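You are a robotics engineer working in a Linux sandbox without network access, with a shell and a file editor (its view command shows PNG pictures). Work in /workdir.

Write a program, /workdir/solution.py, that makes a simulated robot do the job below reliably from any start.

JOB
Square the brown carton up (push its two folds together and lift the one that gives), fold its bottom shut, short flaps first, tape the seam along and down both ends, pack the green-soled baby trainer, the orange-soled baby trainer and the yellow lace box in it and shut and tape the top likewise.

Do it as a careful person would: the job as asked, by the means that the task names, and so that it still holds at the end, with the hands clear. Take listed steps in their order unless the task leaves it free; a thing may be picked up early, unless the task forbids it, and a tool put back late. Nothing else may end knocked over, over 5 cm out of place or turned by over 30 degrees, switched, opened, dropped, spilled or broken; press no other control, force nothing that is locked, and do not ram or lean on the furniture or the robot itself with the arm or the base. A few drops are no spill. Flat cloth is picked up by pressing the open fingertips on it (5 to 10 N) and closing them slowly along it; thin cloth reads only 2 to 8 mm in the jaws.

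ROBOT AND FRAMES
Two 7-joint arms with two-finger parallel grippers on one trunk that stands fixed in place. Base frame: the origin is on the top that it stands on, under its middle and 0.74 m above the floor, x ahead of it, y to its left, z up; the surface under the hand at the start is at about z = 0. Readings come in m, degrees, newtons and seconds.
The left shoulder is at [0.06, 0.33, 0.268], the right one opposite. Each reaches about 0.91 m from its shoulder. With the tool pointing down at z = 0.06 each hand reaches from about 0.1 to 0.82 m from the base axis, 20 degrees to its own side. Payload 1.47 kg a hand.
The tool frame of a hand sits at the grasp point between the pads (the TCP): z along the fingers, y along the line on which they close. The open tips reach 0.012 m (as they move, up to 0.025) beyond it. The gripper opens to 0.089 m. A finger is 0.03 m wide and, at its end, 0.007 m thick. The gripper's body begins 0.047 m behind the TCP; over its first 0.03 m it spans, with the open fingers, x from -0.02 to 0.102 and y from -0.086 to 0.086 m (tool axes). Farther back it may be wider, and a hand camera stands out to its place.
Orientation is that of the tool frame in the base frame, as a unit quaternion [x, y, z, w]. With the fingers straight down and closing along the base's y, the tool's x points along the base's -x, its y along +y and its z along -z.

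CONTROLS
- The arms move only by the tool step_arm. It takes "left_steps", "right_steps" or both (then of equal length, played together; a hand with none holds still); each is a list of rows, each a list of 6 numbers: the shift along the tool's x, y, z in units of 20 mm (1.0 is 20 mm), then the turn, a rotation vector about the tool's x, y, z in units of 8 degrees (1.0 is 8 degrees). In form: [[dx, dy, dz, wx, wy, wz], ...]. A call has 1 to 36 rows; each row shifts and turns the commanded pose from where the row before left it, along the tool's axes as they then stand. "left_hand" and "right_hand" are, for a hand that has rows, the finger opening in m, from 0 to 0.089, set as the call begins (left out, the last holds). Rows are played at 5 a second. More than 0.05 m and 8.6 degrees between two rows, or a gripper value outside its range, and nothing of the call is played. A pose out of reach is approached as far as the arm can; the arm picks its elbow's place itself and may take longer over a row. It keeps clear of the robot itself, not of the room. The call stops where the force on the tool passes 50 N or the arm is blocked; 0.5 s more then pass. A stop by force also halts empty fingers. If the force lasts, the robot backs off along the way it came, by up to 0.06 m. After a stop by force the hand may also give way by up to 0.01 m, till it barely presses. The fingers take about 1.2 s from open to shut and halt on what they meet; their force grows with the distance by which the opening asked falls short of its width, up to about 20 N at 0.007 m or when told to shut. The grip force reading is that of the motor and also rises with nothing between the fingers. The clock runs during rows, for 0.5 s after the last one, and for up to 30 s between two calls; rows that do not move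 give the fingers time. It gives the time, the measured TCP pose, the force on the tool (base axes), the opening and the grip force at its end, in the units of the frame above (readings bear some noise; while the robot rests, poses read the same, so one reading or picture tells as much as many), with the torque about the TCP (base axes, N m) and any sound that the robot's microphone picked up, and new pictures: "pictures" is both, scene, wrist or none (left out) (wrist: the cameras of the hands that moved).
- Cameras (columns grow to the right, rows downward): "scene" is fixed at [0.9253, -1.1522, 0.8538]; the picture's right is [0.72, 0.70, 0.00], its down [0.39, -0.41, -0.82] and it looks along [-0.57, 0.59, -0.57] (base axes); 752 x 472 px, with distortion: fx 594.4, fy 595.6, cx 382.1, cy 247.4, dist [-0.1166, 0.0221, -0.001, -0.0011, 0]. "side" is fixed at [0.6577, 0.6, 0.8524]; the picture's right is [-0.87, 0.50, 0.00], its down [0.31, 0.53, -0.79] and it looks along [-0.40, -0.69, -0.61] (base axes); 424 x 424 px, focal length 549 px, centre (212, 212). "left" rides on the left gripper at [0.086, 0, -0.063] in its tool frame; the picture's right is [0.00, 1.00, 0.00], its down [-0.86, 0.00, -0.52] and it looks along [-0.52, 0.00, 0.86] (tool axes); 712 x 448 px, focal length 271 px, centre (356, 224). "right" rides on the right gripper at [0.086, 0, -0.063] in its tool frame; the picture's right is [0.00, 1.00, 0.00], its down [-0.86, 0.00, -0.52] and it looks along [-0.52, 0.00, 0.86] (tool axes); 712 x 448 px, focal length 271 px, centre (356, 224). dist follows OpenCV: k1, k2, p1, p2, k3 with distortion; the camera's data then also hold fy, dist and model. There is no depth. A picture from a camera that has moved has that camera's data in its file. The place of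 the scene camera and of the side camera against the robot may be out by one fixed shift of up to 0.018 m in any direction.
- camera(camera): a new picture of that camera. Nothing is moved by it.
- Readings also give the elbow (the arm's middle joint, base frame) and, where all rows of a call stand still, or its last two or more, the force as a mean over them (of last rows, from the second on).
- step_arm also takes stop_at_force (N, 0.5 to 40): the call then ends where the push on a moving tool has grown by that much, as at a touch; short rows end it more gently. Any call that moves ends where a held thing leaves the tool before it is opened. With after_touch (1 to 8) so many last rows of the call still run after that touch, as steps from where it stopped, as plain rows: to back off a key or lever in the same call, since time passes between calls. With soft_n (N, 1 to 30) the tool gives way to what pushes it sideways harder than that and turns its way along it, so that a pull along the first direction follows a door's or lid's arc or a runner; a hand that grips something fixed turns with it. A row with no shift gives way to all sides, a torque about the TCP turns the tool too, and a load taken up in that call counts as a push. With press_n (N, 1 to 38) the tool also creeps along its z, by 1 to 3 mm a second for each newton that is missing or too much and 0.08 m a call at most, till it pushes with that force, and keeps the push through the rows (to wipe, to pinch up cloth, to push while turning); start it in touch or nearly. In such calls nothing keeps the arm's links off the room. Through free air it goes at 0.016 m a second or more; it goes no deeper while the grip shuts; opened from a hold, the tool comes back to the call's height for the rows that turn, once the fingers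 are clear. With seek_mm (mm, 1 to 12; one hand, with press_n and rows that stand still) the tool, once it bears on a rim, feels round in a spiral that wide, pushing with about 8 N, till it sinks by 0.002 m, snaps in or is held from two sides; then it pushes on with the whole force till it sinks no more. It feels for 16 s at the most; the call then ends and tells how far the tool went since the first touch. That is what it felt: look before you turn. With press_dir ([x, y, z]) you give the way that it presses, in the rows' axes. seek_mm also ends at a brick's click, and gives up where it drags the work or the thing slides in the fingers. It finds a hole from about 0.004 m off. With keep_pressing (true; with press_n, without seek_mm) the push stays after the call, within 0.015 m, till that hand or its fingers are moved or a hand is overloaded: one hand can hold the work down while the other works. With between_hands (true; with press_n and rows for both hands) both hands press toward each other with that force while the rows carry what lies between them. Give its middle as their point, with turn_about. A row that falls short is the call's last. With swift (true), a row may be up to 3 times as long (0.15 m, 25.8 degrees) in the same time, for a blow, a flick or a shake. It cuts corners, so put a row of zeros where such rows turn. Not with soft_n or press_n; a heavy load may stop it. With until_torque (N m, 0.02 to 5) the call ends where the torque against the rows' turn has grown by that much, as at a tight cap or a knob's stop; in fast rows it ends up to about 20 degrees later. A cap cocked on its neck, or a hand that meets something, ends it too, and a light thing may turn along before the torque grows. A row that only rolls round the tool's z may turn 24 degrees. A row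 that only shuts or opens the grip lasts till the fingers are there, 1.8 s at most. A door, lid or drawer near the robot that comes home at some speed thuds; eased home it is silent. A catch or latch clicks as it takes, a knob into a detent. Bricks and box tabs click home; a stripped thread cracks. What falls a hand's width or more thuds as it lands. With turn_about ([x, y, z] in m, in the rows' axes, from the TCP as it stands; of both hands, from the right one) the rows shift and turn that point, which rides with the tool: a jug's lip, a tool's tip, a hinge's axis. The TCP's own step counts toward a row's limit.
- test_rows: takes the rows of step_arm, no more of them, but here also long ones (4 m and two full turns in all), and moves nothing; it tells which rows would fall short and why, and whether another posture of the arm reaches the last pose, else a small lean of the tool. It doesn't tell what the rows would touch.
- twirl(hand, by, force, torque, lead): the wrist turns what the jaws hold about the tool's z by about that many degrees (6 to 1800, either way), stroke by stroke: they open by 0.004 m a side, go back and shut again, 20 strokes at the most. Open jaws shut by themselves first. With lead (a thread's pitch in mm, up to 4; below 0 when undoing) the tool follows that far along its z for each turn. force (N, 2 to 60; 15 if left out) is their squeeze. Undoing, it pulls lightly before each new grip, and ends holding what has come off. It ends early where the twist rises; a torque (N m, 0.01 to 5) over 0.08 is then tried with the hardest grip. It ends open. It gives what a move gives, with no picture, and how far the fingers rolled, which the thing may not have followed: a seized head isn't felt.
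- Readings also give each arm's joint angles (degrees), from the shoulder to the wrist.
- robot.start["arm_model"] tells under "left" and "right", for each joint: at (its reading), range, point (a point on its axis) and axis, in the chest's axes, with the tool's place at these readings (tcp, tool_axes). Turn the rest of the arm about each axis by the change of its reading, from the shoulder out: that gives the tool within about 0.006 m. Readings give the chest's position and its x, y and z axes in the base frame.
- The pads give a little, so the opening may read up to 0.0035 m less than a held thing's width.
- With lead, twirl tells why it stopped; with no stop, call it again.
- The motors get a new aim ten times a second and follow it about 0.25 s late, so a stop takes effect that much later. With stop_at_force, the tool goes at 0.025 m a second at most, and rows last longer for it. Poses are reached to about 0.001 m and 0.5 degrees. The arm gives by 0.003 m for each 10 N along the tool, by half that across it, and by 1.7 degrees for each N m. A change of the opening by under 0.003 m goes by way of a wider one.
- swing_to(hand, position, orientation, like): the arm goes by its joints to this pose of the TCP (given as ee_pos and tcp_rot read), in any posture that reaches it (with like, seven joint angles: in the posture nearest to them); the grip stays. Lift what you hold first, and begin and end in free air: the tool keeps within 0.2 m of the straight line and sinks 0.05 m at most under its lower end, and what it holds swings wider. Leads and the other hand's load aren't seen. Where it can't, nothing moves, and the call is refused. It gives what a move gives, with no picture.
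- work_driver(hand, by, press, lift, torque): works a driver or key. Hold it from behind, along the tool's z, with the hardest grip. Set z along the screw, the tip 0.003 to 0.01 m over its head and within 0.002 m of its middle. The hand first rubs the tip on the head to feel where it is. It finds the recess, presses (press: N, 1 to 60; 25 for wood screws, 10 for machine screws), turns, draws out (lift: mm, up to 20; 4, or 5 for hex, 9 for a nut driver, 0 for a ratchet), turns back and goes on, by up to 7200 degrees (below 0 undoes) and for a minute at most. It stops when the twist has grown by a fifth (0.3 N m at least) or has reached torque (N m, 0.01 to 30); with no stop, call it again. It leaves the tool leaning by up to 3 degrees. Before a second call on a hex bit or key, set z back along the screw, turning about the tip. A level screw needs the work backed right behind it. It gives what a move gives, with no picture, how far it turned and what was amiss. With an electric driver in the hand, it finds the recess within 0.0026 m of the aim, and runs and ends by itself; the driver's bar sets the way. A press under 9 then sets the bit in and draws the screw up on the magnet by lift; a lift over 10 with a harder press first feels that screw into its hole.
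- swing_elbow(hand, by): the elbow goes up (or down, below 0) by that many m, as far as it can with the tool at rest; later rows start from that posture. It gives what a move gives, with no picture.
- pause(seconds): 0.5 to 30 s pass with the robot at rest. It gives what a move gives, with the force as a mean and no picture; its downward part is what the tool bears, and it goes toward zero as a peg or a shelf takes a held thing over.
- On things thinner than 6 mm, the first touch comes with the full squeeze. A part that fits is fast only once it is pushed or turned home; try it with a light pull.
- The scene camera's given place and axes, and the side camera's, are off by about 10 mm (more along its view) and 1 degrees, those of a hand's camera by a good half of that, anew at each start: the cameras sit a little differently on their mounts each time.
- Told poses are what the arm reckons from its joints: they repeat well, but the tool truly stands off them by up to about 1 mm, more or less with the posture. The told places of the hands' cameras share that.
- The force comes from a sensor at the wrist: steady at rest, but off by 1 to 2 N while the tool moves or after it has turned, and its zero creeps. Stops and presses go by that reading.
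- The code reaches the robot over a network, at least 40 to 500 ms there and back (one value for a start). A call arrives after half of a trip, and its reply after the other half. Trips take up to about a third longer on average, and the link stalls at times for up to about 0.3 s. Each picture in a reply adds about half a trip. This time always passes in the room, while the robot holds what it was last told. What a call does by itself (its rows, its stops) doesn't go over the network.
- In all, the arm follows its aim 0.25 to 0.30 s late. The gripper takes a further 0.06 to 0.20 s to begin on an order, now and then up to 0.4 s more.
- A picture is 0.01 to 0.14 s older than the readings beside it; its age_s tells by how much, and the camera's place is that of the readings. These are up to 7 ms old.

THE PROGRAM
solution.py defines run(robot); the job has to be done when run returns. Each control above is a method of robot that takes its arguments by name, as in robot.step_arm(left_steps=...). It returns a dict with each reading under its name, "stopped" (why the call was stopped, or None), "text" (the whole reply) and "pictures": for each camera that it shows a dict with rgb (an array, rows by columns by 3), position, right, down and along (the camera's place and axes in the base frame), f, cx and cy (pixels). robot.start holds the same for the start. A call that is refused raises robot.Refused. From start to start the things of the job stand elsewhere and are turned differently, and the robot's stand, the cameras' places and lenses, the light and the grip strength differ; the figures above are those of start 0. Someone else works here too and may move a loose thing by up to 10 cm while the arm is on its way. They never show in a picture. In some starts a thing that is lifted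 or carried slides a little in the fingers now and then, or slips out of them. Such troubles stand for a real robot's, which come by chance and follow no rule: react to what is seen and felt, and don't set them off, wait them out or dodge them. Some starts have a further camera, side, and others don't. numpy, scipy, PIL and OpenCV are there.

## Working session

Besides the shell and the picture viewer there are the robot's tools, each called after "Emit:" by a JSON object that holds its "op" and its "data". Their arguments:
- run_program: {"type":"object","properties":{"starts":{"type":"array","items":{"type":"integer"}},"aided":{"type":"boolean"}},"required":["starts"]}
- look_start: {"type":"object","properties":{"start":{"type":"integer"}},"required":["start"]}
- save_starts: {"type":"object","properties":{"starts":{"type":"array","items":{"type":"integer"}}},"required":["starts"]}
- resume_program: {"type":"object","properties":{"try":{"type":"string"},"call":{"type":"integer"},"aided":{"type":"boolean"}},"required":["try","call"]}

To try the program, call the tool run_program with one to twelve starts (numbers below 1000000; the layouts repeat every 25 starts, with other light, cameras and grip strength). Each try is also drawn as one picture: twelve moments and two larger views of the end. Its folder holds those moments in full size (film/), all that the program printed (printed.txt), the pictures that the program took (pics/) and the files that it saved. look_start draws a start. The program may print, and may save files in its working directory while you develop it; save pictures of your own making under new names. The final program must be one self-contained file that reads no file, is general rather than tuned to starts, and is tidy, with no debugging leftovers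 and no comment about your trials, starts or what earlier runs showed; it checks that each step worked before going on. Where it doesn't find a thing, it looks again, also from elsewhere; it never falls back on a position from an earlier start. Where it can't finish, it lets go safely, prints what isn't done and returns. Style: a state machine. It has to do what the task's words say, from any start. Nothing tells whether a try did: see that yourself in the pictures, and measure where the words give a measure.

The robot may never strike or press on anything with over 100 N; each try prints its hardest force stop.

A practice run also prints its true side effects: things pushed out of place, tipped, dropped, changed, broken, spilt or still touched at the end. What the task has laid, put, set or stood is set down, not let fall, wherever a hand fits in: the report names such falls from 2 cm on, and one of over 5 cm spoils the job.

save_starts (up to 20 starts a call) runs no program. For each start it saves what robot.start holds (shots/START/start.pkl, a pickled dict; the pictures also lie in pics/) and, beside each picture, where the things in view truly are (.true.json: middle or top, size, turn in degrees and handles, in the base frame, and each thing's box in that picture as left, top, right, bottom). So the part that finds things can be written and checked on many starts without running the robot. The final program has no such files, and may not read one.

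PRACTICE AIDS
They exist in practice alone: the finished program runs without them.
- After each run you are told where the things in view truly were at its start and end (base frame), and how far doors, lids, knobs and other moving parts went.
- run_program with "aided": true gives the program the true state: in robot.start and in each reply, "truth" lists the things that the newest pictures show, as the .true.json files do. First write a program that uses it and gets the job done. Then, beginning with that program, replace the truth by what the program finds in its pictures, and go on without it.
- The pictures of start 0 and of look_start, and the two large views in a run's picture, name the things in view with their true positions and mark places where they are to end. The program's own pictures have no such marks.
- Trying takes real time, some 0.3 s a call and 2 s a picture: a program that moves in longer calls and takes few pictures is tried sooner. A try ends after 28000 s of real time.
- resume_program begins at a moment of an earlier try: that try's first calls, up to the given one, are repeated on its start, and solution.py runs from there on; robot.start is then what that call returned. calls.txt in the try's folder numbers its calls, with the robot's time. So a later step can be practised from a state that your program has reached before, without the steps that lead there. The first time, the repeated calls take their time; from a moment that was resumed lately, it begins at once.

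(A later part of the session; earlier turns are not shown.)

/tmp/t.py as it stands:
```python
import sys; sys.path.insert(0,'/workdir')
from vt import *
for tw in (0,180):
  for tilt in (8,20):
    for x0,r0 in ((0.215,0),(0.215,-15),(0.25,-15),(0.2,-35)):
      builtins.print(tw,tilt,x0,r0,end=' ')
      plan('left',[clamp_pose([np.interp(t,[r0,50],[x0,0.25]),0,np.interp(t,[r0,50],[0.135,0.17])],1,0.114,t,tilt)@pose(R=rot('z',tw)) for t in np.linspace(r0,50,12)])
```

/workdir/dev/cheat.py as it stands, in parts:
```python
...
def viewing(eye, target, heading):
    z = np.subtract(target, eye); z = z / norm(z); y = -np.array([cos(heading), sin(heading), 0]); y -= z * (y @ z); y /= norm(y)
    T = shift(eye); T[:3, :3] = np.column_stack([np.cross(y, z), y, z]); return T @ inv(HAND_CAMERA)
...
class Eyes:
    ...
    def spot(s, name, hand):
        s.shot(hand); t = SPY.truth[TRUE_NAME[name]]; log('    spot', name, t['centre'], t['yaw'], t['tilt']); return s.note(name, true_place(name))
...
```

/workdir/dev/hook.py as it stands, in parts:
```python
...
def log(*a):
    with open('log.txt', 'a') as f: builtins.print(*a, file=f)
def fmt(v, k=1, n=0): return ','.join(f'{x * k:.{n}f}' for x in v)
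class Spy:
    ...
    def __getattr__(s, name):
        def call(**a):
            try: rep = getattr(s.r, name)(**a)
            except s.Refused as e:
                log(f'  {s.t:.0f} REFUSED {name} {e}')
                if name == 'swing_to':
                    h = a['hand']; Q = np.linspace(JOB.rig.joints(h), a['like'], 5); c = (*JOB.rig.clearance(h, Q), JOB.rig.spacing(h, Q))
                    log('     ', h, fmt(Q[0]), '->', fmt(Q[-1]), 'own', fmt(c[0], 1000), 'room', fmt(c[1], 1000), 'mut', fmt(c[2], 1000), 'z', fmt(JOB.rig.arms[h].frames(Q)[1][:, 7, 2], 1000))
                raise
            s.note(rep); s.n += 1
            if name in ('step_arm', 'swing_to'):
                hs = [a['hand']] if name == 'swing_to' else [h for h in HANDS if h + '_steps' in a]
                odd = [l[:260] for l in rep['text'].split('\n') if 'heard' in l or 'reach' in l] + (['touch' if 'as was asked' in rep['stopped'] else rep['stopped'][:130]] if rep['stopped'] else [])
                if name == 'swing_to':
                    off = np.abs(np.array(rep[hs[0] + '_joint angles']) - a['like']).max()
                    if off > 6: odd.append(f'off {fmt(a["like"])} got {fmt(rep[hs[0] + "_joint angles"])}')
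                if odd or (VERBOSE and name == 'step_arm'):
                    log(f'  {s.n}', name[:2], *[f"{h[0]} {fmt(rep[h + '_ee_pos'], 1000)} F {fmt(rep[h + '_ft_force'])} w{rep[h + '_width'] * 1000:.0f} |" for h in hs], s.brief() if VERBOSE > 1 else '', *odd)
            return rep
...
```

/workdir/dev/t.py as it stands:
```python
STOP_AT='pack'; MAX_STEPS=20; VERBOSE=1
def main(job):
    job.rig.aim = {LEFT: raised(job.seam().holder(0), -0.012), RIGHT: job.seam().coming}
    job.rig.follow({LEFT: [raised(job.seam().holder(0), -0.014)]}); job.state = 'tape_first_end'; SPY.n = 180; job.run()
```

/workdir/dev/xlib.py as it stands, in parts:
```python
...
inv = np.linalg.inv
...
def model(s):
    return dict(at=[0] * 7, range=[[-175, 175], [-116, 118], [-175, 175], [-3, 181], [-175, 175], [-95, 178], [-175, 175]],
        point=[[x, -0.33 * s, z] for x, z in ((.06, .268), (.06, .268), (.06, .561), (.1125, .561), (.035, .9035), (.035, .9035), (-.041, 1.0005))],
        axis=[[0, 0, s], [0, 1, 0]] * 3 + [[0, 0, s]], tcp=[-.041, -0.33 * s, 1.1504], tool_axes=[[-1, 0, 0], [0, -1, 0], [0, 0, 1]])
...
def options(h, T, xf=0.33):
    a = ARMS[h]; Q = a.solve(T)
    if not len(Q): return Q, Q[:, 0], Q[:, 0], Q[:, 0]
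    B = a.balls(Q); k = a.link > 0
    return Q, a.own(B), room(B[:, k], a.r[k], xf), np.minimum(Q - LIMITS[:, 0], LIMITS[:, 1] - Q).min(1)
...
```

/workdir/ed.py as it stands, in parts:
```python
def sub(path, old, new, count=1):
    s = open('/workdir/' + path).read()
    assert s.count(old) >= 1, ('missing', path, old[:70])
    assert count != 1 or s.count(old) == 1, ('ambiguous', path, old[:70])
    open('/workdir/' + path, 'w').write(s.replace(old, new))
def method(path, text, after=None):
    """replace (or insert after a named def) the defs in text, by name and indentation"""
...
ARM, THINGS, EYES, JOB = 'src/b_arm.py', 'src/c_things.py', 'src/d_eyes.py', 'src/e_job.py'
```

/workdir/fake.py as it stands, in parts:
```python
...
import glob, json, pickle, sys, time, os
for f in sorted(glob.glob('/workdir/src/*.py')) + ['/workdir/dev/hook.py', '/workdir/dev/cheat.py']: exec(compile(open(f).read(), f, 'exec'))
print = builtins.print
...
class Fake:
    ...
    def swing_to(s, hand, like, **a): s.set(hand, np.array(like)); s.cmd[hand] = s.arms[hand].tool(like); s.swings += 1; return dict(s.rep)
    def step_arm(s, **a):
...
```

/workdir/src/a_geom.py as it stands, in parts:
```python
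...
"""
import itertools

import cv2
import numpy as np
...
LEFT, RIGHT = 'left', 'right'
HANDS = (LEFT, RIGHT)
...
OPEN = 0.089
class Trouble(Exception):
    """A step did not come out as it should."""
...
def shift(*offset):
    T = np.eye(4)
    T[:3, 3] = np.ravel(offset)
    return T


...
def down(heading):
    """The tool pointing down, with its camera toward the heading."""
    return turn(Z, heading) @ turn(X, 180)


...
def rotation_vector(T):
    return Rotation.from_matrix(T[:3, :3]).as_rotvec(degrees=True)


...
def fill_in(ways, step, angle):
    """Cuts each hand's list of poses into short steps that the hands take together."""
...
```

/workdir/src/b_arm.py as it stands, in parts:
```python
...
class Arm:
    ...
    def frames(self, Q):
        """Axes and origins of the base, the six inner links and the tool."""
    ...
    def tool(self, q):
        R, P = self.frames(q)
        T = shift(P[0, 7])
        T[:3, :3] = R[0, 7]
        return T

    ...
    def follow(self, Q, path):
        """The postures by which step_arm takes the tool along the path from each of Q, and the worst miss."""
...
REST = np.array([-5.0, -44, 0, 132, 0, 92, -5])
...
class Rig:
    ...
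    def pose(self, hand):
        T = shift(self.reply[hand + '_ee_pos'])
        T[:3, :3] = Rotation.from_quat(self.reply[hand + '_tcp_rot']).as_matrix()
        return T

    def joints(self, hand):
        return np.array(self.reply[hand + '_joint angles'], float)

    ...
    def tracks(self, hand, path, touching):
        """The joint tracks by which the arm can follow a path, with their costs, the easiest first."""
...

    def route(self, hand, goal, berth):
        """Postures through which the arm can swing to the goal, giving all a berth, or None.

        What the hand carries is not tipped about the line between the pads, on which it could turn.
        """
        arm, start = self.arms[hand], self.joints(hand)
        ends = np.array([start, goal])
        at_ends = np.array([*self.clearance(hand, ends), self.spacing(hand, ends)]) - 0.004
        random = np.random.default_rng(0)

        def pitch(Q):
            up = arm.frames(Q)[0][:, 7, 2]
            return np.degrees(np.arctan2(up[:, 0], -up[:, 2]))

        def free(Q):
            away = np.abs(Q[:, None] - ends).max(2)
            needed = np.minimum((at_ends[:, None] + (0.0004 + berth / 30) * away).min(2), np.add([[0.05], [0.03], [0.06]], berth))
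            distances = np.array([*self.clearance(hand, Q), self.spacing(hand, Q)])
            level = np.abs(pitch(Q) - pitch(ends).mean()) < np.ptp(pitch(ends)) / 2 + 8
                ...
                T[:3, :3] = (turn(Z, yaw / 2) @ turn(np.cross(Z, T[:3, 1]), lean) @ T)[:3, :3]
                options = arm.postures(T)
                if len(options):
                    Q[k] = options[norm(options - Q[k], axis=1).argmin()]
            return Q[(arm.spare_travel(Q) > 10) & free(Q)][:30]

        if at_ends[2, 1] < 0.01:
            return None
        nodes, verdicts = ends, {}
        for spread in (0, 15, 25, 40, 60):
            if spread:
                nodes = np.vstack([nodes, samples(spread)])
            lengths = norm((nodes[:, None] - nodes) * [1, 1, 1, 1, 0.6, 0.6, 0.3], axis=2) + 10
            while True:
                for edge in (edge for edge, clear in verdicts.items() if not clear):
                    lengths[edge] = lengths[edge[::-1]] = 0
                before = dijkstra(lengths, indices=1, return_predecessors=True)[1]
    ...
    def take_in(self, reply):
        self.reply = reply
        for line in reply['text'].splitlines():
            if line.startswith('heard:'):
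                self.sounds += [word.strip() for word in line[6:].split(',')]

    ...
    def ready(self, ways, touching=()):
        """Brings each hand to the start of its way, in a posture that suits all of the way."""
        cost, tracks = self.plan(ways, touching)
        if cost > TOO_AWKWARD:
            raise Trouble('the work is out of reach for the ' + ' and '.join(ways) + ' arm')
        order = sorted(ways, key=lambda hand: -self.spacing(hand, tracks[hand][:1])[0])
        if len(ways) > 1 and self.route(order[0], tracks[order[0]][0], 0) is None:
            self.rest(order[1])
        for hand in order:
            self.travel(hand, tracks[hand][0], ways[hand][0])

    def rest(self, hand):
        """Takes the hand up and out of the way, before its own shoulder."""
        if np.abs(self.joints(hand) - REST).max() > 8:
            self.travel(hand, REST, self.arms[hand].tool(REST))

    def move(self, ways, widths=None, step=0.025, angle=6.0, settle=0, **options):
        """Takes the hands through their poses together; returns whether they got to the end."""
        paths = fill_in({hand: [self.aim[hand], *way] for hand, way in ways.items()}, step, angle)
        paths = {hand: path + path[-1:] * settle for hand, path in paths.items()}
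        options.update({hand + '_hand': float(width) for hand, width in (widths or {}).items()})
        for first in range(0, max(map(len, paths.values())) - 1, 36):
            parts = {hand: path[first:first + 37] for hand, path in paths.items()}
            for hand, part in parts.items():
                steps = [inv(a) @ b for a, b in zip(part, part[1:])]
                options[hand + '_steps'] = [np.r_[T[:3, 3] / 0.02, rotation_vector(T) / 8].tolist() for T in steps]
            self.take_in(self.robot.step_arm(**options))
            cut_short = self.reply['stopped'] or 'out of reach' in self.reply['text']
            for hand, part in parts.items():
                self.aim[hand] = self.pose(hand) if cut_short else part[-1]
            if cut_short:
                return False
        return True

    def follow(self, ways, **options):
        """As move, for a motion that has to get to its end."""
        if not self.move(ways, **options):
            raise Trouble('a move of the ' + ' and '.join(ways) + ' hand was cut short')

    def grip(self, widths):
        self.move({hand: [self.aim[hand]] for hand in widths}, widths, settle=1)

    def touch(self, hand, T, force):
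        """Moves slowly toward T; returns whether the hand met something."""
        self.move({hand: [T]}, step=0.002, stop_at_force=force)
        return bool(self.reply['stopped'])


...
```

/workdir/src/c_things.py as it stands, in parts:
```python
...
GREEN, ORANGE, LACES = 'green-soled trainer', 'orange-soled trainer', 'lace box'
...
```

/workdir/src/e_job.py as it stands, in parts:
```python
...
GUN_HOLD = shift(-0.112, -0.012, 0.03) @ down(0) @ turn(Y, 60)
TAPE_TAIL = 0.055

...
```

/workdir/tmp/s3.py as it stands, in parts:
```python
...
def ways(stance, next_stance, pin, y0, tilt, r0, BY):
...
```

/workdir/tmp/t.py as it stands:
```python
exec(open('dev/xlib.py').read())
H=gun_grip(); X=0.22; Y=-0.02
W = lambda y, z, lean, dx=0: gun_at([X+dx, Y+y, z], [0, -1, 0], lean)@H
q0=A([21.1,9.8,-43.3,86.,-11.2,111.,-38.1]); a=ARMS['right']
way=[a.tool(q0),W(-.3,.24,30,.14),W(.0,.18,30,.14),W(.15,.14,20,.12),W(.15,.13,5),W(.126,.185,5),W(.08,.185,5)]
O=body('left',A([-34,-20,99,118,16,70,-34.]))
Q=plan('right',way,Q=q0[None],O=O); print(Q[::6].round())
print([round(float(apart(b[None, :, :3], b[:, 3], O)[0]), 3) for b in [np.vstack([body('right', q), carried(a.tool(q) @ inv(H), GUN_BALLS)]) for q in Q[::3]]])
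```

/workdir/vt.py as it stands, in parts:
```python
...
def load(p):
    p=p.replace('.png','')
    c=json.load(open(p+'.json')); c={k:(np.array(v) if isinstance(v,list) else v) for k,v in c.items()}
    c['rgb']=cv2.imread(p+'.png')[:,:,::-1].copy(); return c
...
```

```bash
cd /workdir && python3 - <<'EOF'
from ed import *
method(ARM, '''
    def swing(self, hand, goal):
        """One straight move of the joints, in halves where the tool would stray far; returns whether it got there."""
        arm, start = self.arms[hand], self.joints(hand)
        T = arm.tool(goal)
        places = arm.frames(np.linspace(start, goal, 9))[1][:, 7]
        strays = (norm(places - np.linspace(places[0], places[-1], 9), axis=1).max() > 0.14
                  or places[:, 2].min() < places[[0, -1], 2].min() - 0.03)
        if not strays:
            try:
                self.take_in(self.robot.swing_to(hand=hand, position=T[:3, 3].tolist(), like=goal.tolist(),
                                                 orientation=Rotation.from_matrix(T[:3, :3]).as_quat().tolist()))
            except self.robot.Refused:
                if np.abs(goal - start).max() < 15:
                    return False
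            else:
                self.aim[hand] = self.pose(hand) if self.reply['stopped'] else T
                if self.reply['stopped']:
                    raise Trouble(f'the {hand} arm was stopped on its way')
                return np.abs(self.joints(hand) - goal).max() < 12
        return self.swing(hand, (start + goal) / 2) and self.swing(hand, goal)

    def travel(self, hand, goal):
        for attempt in range(5):
            stops = self.route(hand, goal, attempt)
            if stops is not None and all(self.swing(hand, q) for q in stops):
                return
        raise Trouble(f'the {hand} arm has no free way')
''')
sub(ARM, "self.travel(hand, tracks[hand][0], ways[hand][0])", "self.travel(hand, tracks[hand][0])")
sub(ARM, "self.travel(hand, REST, self.arms[hand].tool(REST))", "self.travel(hand, REST)")
sub(ARM, "def route(self, hand, goal, berth):", "def route(self, hand, goal, attempt=0):")
sub(ARM, "to the goal, giving all a berth, or None.", "to the goal, or None. Each attempt finds another way.")
sub(ARM, "        random = np.random.default_rng(0)\n\n        def pitch", "        random, berth = np.random.default_rng(attempt), (0, 0.012, 0, 0.025, 0.005)[attempt]\n\n        def pitch")
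sub(ARM, "tracks[order[0]][0], 0)", "tracks[order[0]][0])")
sub(ARM, "nodes, verdicts = ends, {}", "nodes, verdicts = ends, {(0, 1): False} if attempt > 1 else {}")
sub('dev/hook.py', "got {fmt(rep[hs[0] + \"_joint angles\"])}')", "got {fmt(rep[hs[0] + \"_joint angles\"])} from {fmt(JOB.rig.joints(hs[0]))}')")
EOF
./mk cheat t mem
```

```text
(no output)
```

Emit:
{"op": "resume_program", "data": {"try": "045_start9", "call": 179, "aided": true}}

```text
start 9: the program ran to its end; ended at 422 s after 22 calls; force stops 0; side effects: pk gun is still touched; picture: runs/046_start9/film.png
truly, at the start (base frame, m): brown carton middle [0.239, -0.058, 0.002], turned -88.0 degrees; green-soled baby trainer middle [0.224, 0.294, 0.029], turned -66.0 degrees; brown carton inside top [0.199, -0.059, 0.079], turned -88.0 degrees; orange-soled baby trainer middle [0.247, 0.154, 0.029], turned 67.0 degrees; yellow lace box middle [0.06, 0.138, 0.013], turned -124.0 degrees; leaflet middle [0.474, -0.144, 0.133], turned -93.0 degrees; notebook middle [0.501, 0.295, 0.007], turned -10.0 degrees; brown carton back top flap middle [0.327, -0.206, 0.011], turned to 0.0 degrees (shut 90.0, open 0.0); brown carton front top flap middle [0.322, -0.056, 0.002], turned to 0.0 degrees (shut 90.0, open 0.0); brown carton left top flap middle [0.318, -0.021, 0.008], turned to 0.0 degrees (shut 90.0, open 0.0); brown carton right top flap middle [0.324, -0.241, 0.004], turned to -0.0 degrees (shut 90.0, open 0.0); brown carton back wall middle [0.243, -0.208, 0.011], turned to 178.0 degrees (shut 90.0, open 0.0); brown carton left wall middle [0.238, -0.023, 0.008], turned to 2.0 degrees (shut 90.0, open 0.0); brown carton right wall middle [0.244, -0.243, 0.004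], turned to 2.0 degrees (shut 90.0, open 0.0); brown carton back bottom flap middle [0.159, -0.21, 0.011], turned to 0.0 degrees (shut 90.0, open 0.0); brown carton front bottom flap middle [0.155, -0.061, 0.002], turned to 0.0 degrees (shut 90.0, open 0.0)
truly, at the end (base frame, m): brown carton middle [0.193, -0.036, 0.122], turned -86.0 degrees; green-soled baby trainer middle [0.224, 0.294, 0.029], turned -66.0 degrees; orange-soled baby trainer middle [0.358, 0.23, 0.029], turned 0.0 degrees; yellow lace box middle [0.06, 0.138, 0.013], turned -124.0 degrees; brown carton right bottom flap middle [0.276, -0.108, 0.163], turned to 90.0 degrees (shut 90.0, open 0.0); brown carton back bottom flap middle [0.309, -0.035, 0.167], turned to 90.3 degrees (shut 90.0, open 0.0); brown carton front bottom flap middle [0.231, -0.033, 0.167], turned to 90.3 degrees (shut 90.0, open 0.0); brown carton right wall middle [0.277, -0.146, 0.122], turned to 87.4 degrees (shut 90.0, open 0.0); brown carton back wall middle [0.347, -0.033, 0.122], turned to 92.6 degrees (shut 90.0, open 0.0); red tape gun middle [0.26, 0.084, 0.338], turned 129.0 degrees; brown carton left bottom flap middle [0.264, 0.039, 0.163], turned to 90.0 degrees (shut 90.0, open 0.0); brown carton right top flap middle [0.277, -0.146, 0.042], turned to -0.0 degrees (shut 90.0, open 0.0); brown carton back top flap middle [0.347, -0.033, 0.038], turned to 0.0 degrees (shut 90.0, open 0.0); brown carton left wall middle [0.263, 0.077, 0.122], turned to 87.4 degrees (shut 90.0, open 0.0); brown carton front top flap middle [0.194, -0.036, 0.038], turned to 1.7 degrees (shut 90.0, open 0.0); leaflet middle [0.474, -0.144, 0.133], turned -93.0 degrees
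truly, parts that move: brown carton back top flap turns from 90 (shut) to 0 (open) degrees: 0 at the start, 0 to 1.6 on the way, 0 at the end; brown carton front top flap turns from 90 (shut) to 0 (open) degrees: 0 at the start, 0 to 1.7 on the way, 1.7 at the end; brown carton left top flap turns from 90 (shut) to 0 (open) degrees: 0 at the start, 0 to 0 on the way, 0 at the end; brown carton right top flap turns from 90 (shut) to 0 (open) degrees: -0 at the start, -0 to -0 on the way, -0 at the end; brown carton back wall turns from 90 (shut) to 0 (open) degrees: 178 at the start, 90.8 to 178 on the way, 92.6 at the end; brown carton left wall turns from 90 (shut) to 0 (open) degrees: 2 at the start, 2 to 89.2 on the way, 87.4 at the end; brown carton right wall turns from 90 (shut) to 0 (open) degrees: 2 at the start, 2 to 89.2 on the way, 87.4 at the end; brown carton back bottom flap turns from 90 (shut) to 0 (open) degrees: 0 at the start, 0 to 90.3 on the way, 90.3 at the end
```

```bash
cd /workdir && N=70 W=170 ./lg
```

```text
# runs/046_start9
  163 st l 276,-98,186 F -0,2,26 w91 | 
== tape_first_end t=384 call 180
  181 st r 262,111,369 F -0,1,-4 w22 | 
  182 st r 264,103,369 F -0,1,-4 w22 | 
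  183 st r 265,97,369 F -0,2,-4 w22 | 
  184 st r 265,92,370 F 0,4,-5 w22 | 
  185 st r 265,91,369 F -0,4,-4 w22 | 
  186 st r 265,89,370 F -0,5,-5 w22 | 
  187 st r 266,88,384 F -0,5,-5 w22 |  heard: rip
  188 st r 265,88,398 F 0,5,-5 w22 |  heard: rip
  189 st r 265,88,413 F -0,4,-5 w22 |  heard: rip
  190 st r 264,107,412 F -0,1,-4 w22 | 
  191 st r 264,94,446 F -0,1,-5 w22 | 
  192 st r 265,86,447 F -0,1,-4 w22 | 
  193 st r 264,86,440 F -0,1,-4 w22 | 
  194 st r 264,86,437 F -0,1,-4 w22 | 
  195 st r 264,86,437 F -1,1,2 w22 |  heard: rip
  196 st r 264,86,437 F -1,1,2 w22 | 
  197 st r 264,86,437 F -1,1,2 w22 | 
  198 st r 264,86,436 F -0,1,4 w22 | 
  199 st r 267,61,437 F -0,2,4 w22 |  heard: rip
  200 st r 266,60,450 F -0,1,-5 w22 | 
== tape_seam t=421 call 200
  201 st l 275,-97,204 F -2,-1,3 w89 |  stopped in row 3 (left hand): the held thing left the tool; the commanded pose is now the measured one
EXC Trouble('a move of the left hand was cut short') [('tape_seam', 'rig.follow({LEFT: [seam.holder(0.04)]})'), ('follow', "raise Trouble('a move of the ' + ' and '.join(
```

```bash
cd /workdir && python3 - <<'EOF'
from ed import *
method(ARM, '''
    def move(self, ways, widths=None, step=0.025, angle=6.0, settle=0, **options):
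        """Takes the hands through their poses together; returns whether they got to the end."""
        paths = fill_in({hand: [self.aim[hand], *way] for hand, way in ways.items()}, step, angle)
        paths = {hand: path[1:] + path[-1:] * settle for hand, path in paths.items()}
        options.update({hand + '_hand': float(width) for hand, width in (widths or {}).items()})
        done = 0
        while done < max(map(len, paths.values())):
            for hand, path in paths.items():
                part = [self.aim[hand], *path[done:done + 36]]
                steps = [inv(a) @ b for a, b in zip(part, part[1:])]
                options[hand + '_steps'] = [np.r_[T[:3, 3] / 0.02, rotation_vector(T) / 8].tolist() for T in steps]
                self.aim[hand] = part[-1]
            self.take_in(self.robot.step_arm(**options))
            stopped = self.reply['stopped'] or ''
            if not stopped and 'out of reach' not in self.reply['text']:
                done += 36
                continue
            self.aim.update({hand: self.pose(hand) for hand in (HANDS if stopped else ways)})
            # Fingers that come off card they pressed on are reported as if they had lost it.
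            parted = re.search(r'row (\\d+) \\((\\w+) hand\\): the held thing left', stopped)
            if not parted or len(self.load[parted[2]]):
                return False
            done += max(int(parted[1]) - 2, 0)
        return True
''')
sub('src/a_geom.py', "import itertools\n", "import itertools\nimport re\n")
sub(JOB, "TAPE_TAIL = 0.055", "TAPE_TAIL = 0.06")
EOF
./res 046 tape_seam; tail -2 runs/046_start9/calls.txt; echo "STOP_AT='pack'; MAX_STEPS=20; VERBOSE=1" > dev/t.py; ./mk cheat t mem
```

```text
046_start9 call 200
200 420.7 s step_arm
201 422.1 s step_arm
```

Emit:
{"op": "resume_program", "data": {"try": "046_start9", "call": 200, "aided": true}}

```text
start 9: the program ran to its end; ended at 577 s after 66 calls; force stops 0; side effects: none; picture: runs/047_start9/film.png
truly, at the start (base frame, m): brown carton middle [0.239, -0.058, 0.002], turned -88.0 degrees; green-soled baby trainer middle [0.224, 0.294, 0.029], turned -66.0 degrees; brown carton inside top [0.199, -0.059, 0.079], turned -88.0 degrees; orange-soled baby trainer middle [0.247, 0.154, 0.029], turned 67.0 degrees; yellow lace box middle [0.06, 0.138, 0.013], turned -124.0 degrees; leaflet middle [0.474, -0.144, 0.133], turned -93.0 degrees; notebook middle [0.501, 0.295, 0.007], turned -10.0 degrees; brown carton back top flap middle [0.327, -0.206, 0.011], turned to 0.0 degrees (shut 90.0, open 0.0); brown carton front top flap middle [0.322, -0.056, 0.002], turned to 0.0 degrees (shut 90.0, open 0.0); brown carton left top flap middle [0.318, -0.021, 0.008], turned to 0.0 degrees (shut 90.0, open 0.0); brown carton right top flap middle [0.324, -0.241, 0.004], turned to -0.0 degrees (shut 90.0, open 0.0); brown carton back wall middle [0.243, -0.208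, 0.011], turned to 178.0 degrees (shut 90.0, open 0.0); brown carton left wall middle [0.238, -0.023, 0.008], turned to 2.0 degrees (shut 90.0, open 0.0); brown carton right wall middle [0.244, -0.243, 0.004], turned to 2.0 degrees (shut 90.0, open 0.0); brown carton back bottom flap middle [0.159, -0.21, 0.011], turned to 0.0 degrees (shut 90.0, open 0.0); brown carton front bottom flap middle [0.155, -0.061, 0.002], turned to 0.0 degrees (shut 90.0, open 0.0)
truly, at the end (base frame, m): brown carton middle [0.347, -0.035, 0.047], turned -92.0 degrees; green-soled baby trainer middle [0.224, 0.294, 0.029], turned -66.0 degrees; orange-soled baby trainer middle [0.358, 0.23, 0.029], turned 0.0 degrees; yellow lace box middle [0.06, 0.138, 0.013], turned -124.0 degrees; brown carton left top flap middle [0.275, 0.077, 0.127], turned to 0.0 degrees (shut 90.0, open 0.0); brown carton right top flap middle [0.266, -0.147, 0.127], turned to -0.0 degrees (shut 90.0, open 0.0); brown carton left wall middle [0.275, 0.077, 0.047], turned to 87.4 degrees (shut 90.0, open 0.0); brown carton right wall middle [0.266, -0.147, 0.047], turned to 87.4 degrees (shut 90.0, open 0.0); brown carton front top flap middle [0.346, -0.035, 0.131], turned to 1.4 degrees (shut 90.0, open 0.0); leaflet middle [0.474, -0.144, 0.133], turned -93.0 degrees; brown carton left bottom flap middle [0.275, 0.039, 0.006], turned to 89.9 degrees (shut 90.0, open 0.0); brown carton right bottom flap middle [0.266, -0.109, 0.006], turned to 89.9 degrees (shut 90.0, open 0.0); brown carton back top flap middle [0.194, -0.035, 0.131], turned to 1.2 degrees (shut 90.0, open 0.0); brown carton front bottom flap middle [0.309, -0.033, 0.002], turned to 90.2 degrees (shut 90.0, open 0.0); brown carton back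 wall middle [0.194, -0.035, 0.047], turned to 92.6 degrees (shut 90.0, open 0.0); brown carton back bottom flap middle [0.232, -0.037, 0.002], turned to 90.2 degrees (shut 90.0, open 0.0)
truly, parts that move: brown carton back top flap turns from 90 (shut) to 0 (open) degrees: 0 at the start, 0 to 1.2 on the way, 1.2 at the end; brown carton front top flap turns from 90 (shut) to 0 (open) degrees: 0 at the start, 0 to 1.4 on the way, 1.4 at the end; brown carton left top flap turns from 90 (shut) to 0 (open) degrees: 0 at the start, 0 to 0 on the way, 0 at the end; brown carton right top flap turns from 90 (shut) to 0 (open) degrees: -0 at the start, -0 to -0 on the way, -0 at the end; brown carton back wall turns from 90 (shut) to 0 (open) degrees: 178 at the start, 92.6 to 178 on the way, 92.6 at the end; brown carton left wall turns from 90 (shut) to 0 (open) degrees: 2 at the start, 2 to 87.4 on the way, 87.4 at the end; brown carton right wall turns from 90 (shut) to 0 (open) degrees: 2 at the start, 2 to 87.4 on the way, 87.4 at the end; brown carton back bottom flap turns from 90 (shut) to 0 (open) degrees: 0 at the start, 0 to 90.3 on the way, 90.2 at the end
```

```bash
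cd /workdir && N=70 W=170 ./lg
```

```text
# runs/047_start9
== tape_seam t=421 call 200
  201 st l 275,-97,204 F -2,-1,3 w89 |  stopped in row 3 (left hand): the held thing left the tool; the commanded pose is now the measured one
  202 st l 276,-95,224 F 0,-1,1 w89 | 
  203 st l 276,-95,224 F -0,-1,1 w0 | 
  204 st l 153,-107,222 F -0,-1,1 w0 | 
  205 st r 267,60,448 F -0,1,-4 w22 | 
  206 st r 267,60,439 F -0,1,-4 w22 | 
  207 st r 266,60,437 F -0,1,-4 w22 | 
  208 st r 267,60,437 F -1,1,3 w22 |  heard: rip
  209 st r 269,30,437 F -0,2,4 w22 |  heard: rip
  210 st r 272,-11,437 F -0,1,0 w22 |  heard: rip
  211 st r 275,-52,437 F 0,2,3 w22 |  heard: rip, rip
  212 st r 277,-92,436 F 0,2,3 w22 |  heard: rip
  213 st r 279,-133,433 F -0,1,3 w22 |  heard: rip, rip
  214 st r 282,-174,430 F 0,1,0 w22 |  heard: rip
  215 st r 285,-214,426 F -0,2,2 w22 |  heard: rip
  216 st r 285,-214,442 F 0,1,-3 w22 | 
  217 st r 297,-402,304 F 1,1,-4 w22 | 
== tape_last_end t=465 call 217
  218 st l 275,-70,214 F -0,-0,1 w0 | 
  219 st l 274,-70,214 F 0,-0,1 w89 | 
  220 st l 275,-71,188 F -0,1,14 w89 | 
  221 st l 275,-71,187 F -1,3,17 w89 | 
  222 st r 297,-404,270 F 0,1,-4 w22 | 
  223 st r 296,-396,269 F 0,1,-4 w22 | 
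  224 st r 296,-393,269 F 1,1,-4 w22 | 
  225 st r 296,-389,269 F 1,1,-4 w22 | 
  226 st r 296,-387,269 F 1,-3,-4 w22 |  heard: rip
  227 st r 296,-387,269 F 0,-4,-3 w22 | 
  228 st r 296,-387,253 F 1,-3,-4 w22 |  heard: rip
  229 st r 297,-387,238 F 1,-3,-4 w22 |  heard: rip
  230 st r 296,-387,222 F 1,-3,-4 w22 | 
  231 st r 297,-403,222 F 0,1,-4 w22 | 
  232 st r 302,-487,260 F 1,1,-4 w22 |  heard: snap
  233 st l 275,-69,304 F -0,-1,1 w89 | 
== put_gun_back t=496 call 233
  235 st r 155,-576,109 F -2,2,-1 w22 | 
  236 st r 135,-582,30 F -1,1,1 w22 | 
  237 st r 135,-582,30 F -1,2,-0 w55 | 
  238 st r 135,-582,130 F -2,2,-0 w55 | 
== lay_on_side t=512 call 238
    carton inverted 270,-34 3.6 bbf=90 fbf=90 lbf=90 lw=87 rbf=90 C 193,-35,122 y-87 t90
  246 st l 255,109,320 F -0,-1,1 w22 | r 255,-169,320 F -0,1,-1 w22 | 
  251 st l 265,118,157 F -0,-0,1 w22 | r 284,-185,157 F 0,1,-1 w22 | 
  252 st l 267,99,157 F -1,10,4 w22 | r 284,-167,157 F 1,-9,1 w22 | 
  253 st l 333,98,91 F -2,8,4 w22 | r 334,-168,92 F -2,-8,6 w23 | 
  254 st l 334,132,200 F -0,0,1 w22 | r 333,-202,201 F -1,1,-0 w22 | 
== set_upright t=552 call 254
    carton on its side 273,-37 1.8 bbf=90 fbf=90 lbf=90 lw=87 rbf=90 C 308,-32,155 y-88 t180
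  260 st l 255,109,320 F -1,-1,1 w22 | r 255,-169,320 F -1,0,-1 w22 | 
  263 st l 284,115,149 F -0,-1,1 w22 | r 293,-188,149 F -0,1,-0 w22 | 
  264 st l 285,97,149 F -0,9,4 w22 | r 293,-169,149 F 0,-9,1 w22 | 
  265 st l 332,98,86 F -1,8,6 w22 | r 332,-168,87 F -1,-7,4 w22 | 
  266 st l 332,132,195 F -0,-0,1 w22 | r 332,-202,195 F -1,1,-0 w22 | 
== pack t=577 call 266
```

```bash
cd /workdir
python3 -c "
from PIL import Image
im=Image.open('runs/047_start9/film.png'); im.crop((0,400,1280,1000)).save('tmp/m.png')"
```

```text
(no output)
```

View /workdir/tmp/m.png

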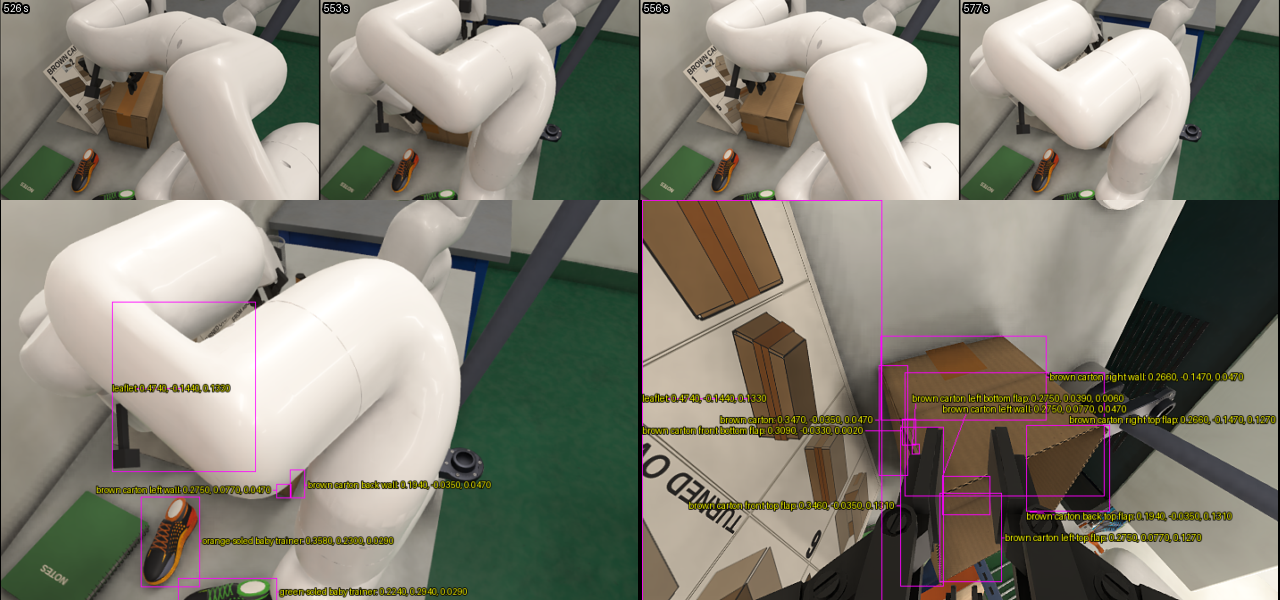

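```bash
cd /workdir && cat vt.py | head -40; cat zoom.py mont.py | cut -c1-200; ls runs/034_start15/pics | head -30
```

```text
import json, numpy as np, cv2, glob
exec(open('/workdir/dev/xlib.py').read())
def load(p):
    p=p.replace('.png','')
    c=json.load(open(p+'.json')); c={k:(np.array(v) if isinstance(v,list) else v) for k,v in c.items()}
    c['rgb']=cv2.imread(p+'.png')[:,:,::-1].copy(); return c
def proj(c,P):
    d=np.asarray(P,float)-c['position']; z=d@c['along']; x=d@c['right']/z; y=d@c['down']/z
    if 'dist' in c:
        k1,k2,p1,p2,k3=c['dist']; r=x*x+y*y; s=1+k1*r+k2*r*r+k3*r**3
        x,y=x*s+2*p1*x*y+p2*(r+2*x*x), y*s+p1*(r+2*y*y)+2*p2*x*y
    u=np.where(z>0,c['cx']+c['f']*x,-1e4); v=np.where(z>0,c['cy']+c.get('fy',c['f'])*y,-1e4)
    return np.stack([u,v],-1)-0.5
def ortho(c,T,xr,yr,res,grid=0.02):
    xs=np.arange(xr[0],xr[1],res); ys=np.arange(yr[1],yr[0],-res)
    X,Y=np.meshgrid(xs,ys); P=T[:3,3]+X[...,None]*T[:3,0]+Y[...,None]*T[:3,1]
    uv=proj(c,P).astype(np.float32)
    im=cv2.remap(c['rgb'],uv[...,0],uv[...,1],cv2.INTER_CUBIC)[:,:,::-1].copy()
    if grid:
        gx=np.arange(np.ceil(xr[0]/grid),xr[1]/grid)*grid; gy=np.arange(np.ceil(yr[0]/grid),yr[1]/grid)*grid
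        for x in gx:
            u=int(round((x-xr[0])/res)); cv2.putText(im,f'{x*1000:.0f}',(u-10,10),0,0.35,(255,0,0),1)
            for y in gy:
                v=int(round((yr[1]-y)/res)); cv2.drawMarker(im,(u,v),(255,255,0),cv2.MARKER_CROSS,5,1)
        for y in gy:
            v=int(round((yr[1]-y)/res)); cv2.putText(im,f'{y*1000:.0f}',(0,v+4),0,0.35,(255,0,0),1)
    return im
def ray(c,u,v):
    return unit(c['along']+(u+0.5-c['cx'])/c['f']*c['right']+(v+0.5-c['cy'])/c.get('fy',c['f'])*c['down'])
def hit(c,u,v,z=0):
    r=ray(c,u,v); return c['position']+r*(z-c['position'][2])/r[2]
def tri(obs):
    M=np.zeros((3,3)); b=np.zeros(3)
    for c,u,v in obs:
        r=ray(c,u,v); N=np.eye(3)-np.outer(r,r); M+=N; b+=N@c['position']
    return np.linalg.solve(M,b)
def draw_caps(im,c,caps,col=(0,0,255),sc=1):
    m=np.zeros(im.shape[:2],np.uint8)
    for a,b,r in caps:
        for s in np.linspace(0,1,12):
import sys,cv2,glob,numpy as np
d=sorted(glob.glob('runs/*'))[-1]
x0,y0,x1,y1,s=map(float,sys.argv[1:6]); out=[]
for n in sys.argv[6:]:
    for f in sorted(glob.glob(n if '/' in n else f'{d}/pics/{n}*.png')):
        im=cv2.resize(cv2.imread(f)[int(y0):int(y1),int(x0):int(x1)],None,fx=s,fy=s,interpolation=cv2.INTER_CUBIC); cv2.putText(im,f.split('/')[-1],(2,12),0,0.45,(0,255,255),1); out.append(im)
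c=max(1,min(len(out),1500//out[0].shape[1]))
while len(out)%c: out.append(out[0]*0)
cv2.imwrite('tmp/m.png',np.vstack([np.hstack(out[i:i+c]) for i in range(0,len(out),c)]))
import sys, cv2, numpy as np
def mont(files, cols, out, scale=1.0, label=True):
    ims=[]
    for f in files:
        im=cv2.imread(f)
        if scale!=1: im=cv2.resize(im,None,fx=scale,fy=scale,interpolation=cv2.INTER_AREA if scale<1 else cv2.INTER_CUBIC)
        if label: cv2.putText(im,'/'.join(f.split('/')[-3:])[-40:],(3,14),0,0.45,(0,255,255),1)
        ims.append(im)
    h=max(i.shape[0] for i in ims); w=max(i.shape[1] for i in ims)
    rows=(len(ims)+cols-1)//cols
    M=np.zeros((rows*h,cols*w,3),np.uint8)
    for k,i in enumerate(ims):
        M[k//cols*h:k//cols*h+i.shape[0],k%cols*w:k%cols*w+i.shape[1]]=i
    cv2.imwrite(out,M)
if __name__=='__main__':
    mont(sys.argv[4:],int(sys.argv[2]),sys.argv[1],float(sys.argv[3]))
000_left.json
000_left.png
000_right.json
000_right.png
000_scene.json
000_scene.png
000_side.json
000_side.png
005_left.json
005_left.png
007_left.json
007_left.png
010_left.json
010_left.png
012_left.json
012_left.png
016_right.json
016_right.png
020_right.json
020_right.png
024_right.json
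024_right.png
026_right.json
026_right.png
```

```bash
cd /workdir && cat > dev/t.py <<'EOF'
VERBOSE=0
def main(job):
    rig, eyes = job.rig, job.eyes
    rig.rest(RIGHT); S = eyes.places[ORANGE]; rig.grip({LEFT: 0})
    P = lambda x, z: S @ shift(x, 0, z + 0.0245) @ down(-90)
    rig.ready({LEFT: [P(0, .12), P(0, 0.02)]}, [ORANGE])
    for x in (-.065, -.045, -.025, -.005, .015, .035, .055):
        rig.follow({LEFT: [P(x, .065)]}); rig.touch(LEFT, P(x, 0.005), 2); log(x, round(rig.pose(LEFT)[2, 3] - .0245, 3)); rig.follow({LEFT: [P(x, .065)]})
    rig.follow({LEFT: [P(0, .15)]}); rig.grip({LEFT: OPEN}); eyes.spot(ORANGE, LEFT)
    rig.ready({LEFT: [viewing((.56, .25, .07), (.358, .23, .03), 180)]}); eyes.spot(ORANGE, LEFT)
EOF
./res 047 pack; ./mk cheat t mem
```

```text
047_start9 call 266
```

Emit:
{"op": "resume_program", "data": {"try": "047_start9", "call": 266, "aided": true}}

```text
start 9: the program ran to its end; ended at 624 s after 27 calls; force stops 0; side effects: none; picture: runs/048_start9/film.png
truly, at the start (base frame, m): brown carton middle [0.239, -0.058, 0.002], turned -88.0 degrees; green-soled baby trainer middle [0.224, 0.294, 0.029], turned -66.0 degrees; brown carton inside top [0.199, -0.059, 0.079], turned -88.0 degrees; orange-soled baby trainer middle [0.247, 0.154, 0.029], turned 67.0 degrees; yellow lace box middle [0.06, 0.138, 0.013], turned -124.0 degrees; leaflet middle [0.474, -0.144, 0.133], turned -93.0 degrees; notebook middle [0.501, 0.295, 0.007], turned -10.0 degrees; brown carton back top flap middle [0.327, -0.206, 0.011], turned to 0.0 degrees (shut 90.0, open 0.0); brown carton front top flap middle [0.322, -0.056, 0.002], turned to 0.0 degrees (shut 90.0, open 0.0); brown carton left top flap middle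 [0.318, -0.021, 0.008], turned to 0.0 degrees (shut 90.0, open 0.0); brown carton right top flap middle [0.324, -0.241, 0.004], turned to -0.0 degrees (shut 90.0, open 0.0); brown carton back wall middle [0.243, -0.208, 0.011], turned to 178.0 degrees (shut 90.0, open 0.0); brown carton left wall middle [0.238, -0.023, 0.008], turned to 2.0 degrees (shut 90.0, open 0.0); brown carton right wall middle [0.244, -0.243, 0.004], turned to 2.0 degrees (shut 90.0, open 0.0); brown carton back bottom flap middle [0.159, -0.21, 0.011], turned to 0.0 degrees (shut 90.0, open 0.0); brown carton front bottom flap middle [0.155, -0.061, 0.002], turned to 0.0 degrees (shut 90.0, open 0.0)
truly, at the end (base frame, m): brown carton middle [0.347, -0.035, 0.047], turned -92.0 degrees; green-soled baby trainer middle [0.224, 0.294, 0.029], turned -66.0 degrees; orange-soled baby trainer middle [0.358, 0.23, 0.029], turned 0.0 degrees; yellow lace box middle [0.06, 0.138, 0.013], turned -124.0 degrees; brown carton left top flap middle [0.275, 0.077, 0.127], turned to 0.0 degrees (shut 90.0, open 0.0); brown carton left wall middle [0.275, 0.077, 0.047], turned to 87.4 degrees (shut 90.0, open 0.0); notebook middle [0.501, 0.295, 0.007], turned -10.0 degrees; brown carton left bottom flap middle [0.275, 0.039, 0.006], turned to 89.9 degrees (shut 90.0, open 0.0); brown carton front top flap middle [0.346, -0.035, 0.131], turned to 1.4 degrees (shut 90.0, open 0.0); brown carton right top flap middle [0.266, -0.147, 0.127], turned to -0.0 degrees (shut 90.0, open 0.0); brown carton back top flap middle [0.194, -0.035, 0.131], turned to 1.2 degrees (shut 90.0, open 0.0); brown carton front bottom flap middle [0.309, -0.033, 0.002], turned to 90.2 degrees (shut 90.0, open 0.0); brown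 carton back wall middle [0.194, -0.035, 0.047], turned to 92.6 degrees (shut 90.0, open 0.0); brown carton back bottom flap middle [0.232, -0.037, 0.002], turned to 90.2 degrees (shut 90.0, open 0.0); brown carton right wall middle [0.266, -0.147, 0.047], turned to 87.4 degrees (shut 90.0, open 0.0); red tape gun middle [0.241, -0.539, 0.029], turned 13.0 degrees
truly, parts that move: brown carton back top flap turns from 90 (shut) to 0 (open) degrees: 0 at the start, 0 to 1.2 on the way, 1.2 at the end; brown carton front top flap turns from 90 (shut) to 0 (open) degrees: 0 at the start, 0 to 1.4 on the way, 1.4 at the end; brown carton left top flap turns from 90 (shut) to 0 (open) degrees: 0 at the start, 0 to 0 on the way, 0 at the end; brown carton right top flap turns from 90 (shut) to 0 (open) degrees: -0 at the start, -0 to -0 on the way, -0 at the end; brown carton back wall turns from 90 (shut) to 0 (open) degrees: 178 at the start, 92.6 to 178 on the way, 92.6 at the end; brown carton left wall turns from 90 (shut) to 0 (open) degrees: 2 at the start, 2 to 87.4 on the way, 87.4 at the end; brown carton right wall turns from 90 (shut) to 0 (open) degrees: 2 at the start, 2 to 87.4 on the way, 87.4 at the end; brown carton back bottom flap turns from 90 (shut) to 0 (open) degrees: 0 at the start, 0 to 90.3 on the way, 90.2 at the end
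```

```bash
cd /workdir && N=70 W=170 ./lg '^-?0|EXC|spot'; ls runs/048*/pics | tail -4
```

```text
# runs/048_start9
-0.065 0.055
-0.045 0.057
-0.025 0.058
-0.005 0.058
0.015 0.048
0.035 0.038
0.055 0.034
    spot orange-soled trainer [0.358, 0.23, 0.029] 0.0 0
EXC Trouble('the work is out of reach for the left arm') []
349_left.json
349_left.png
```

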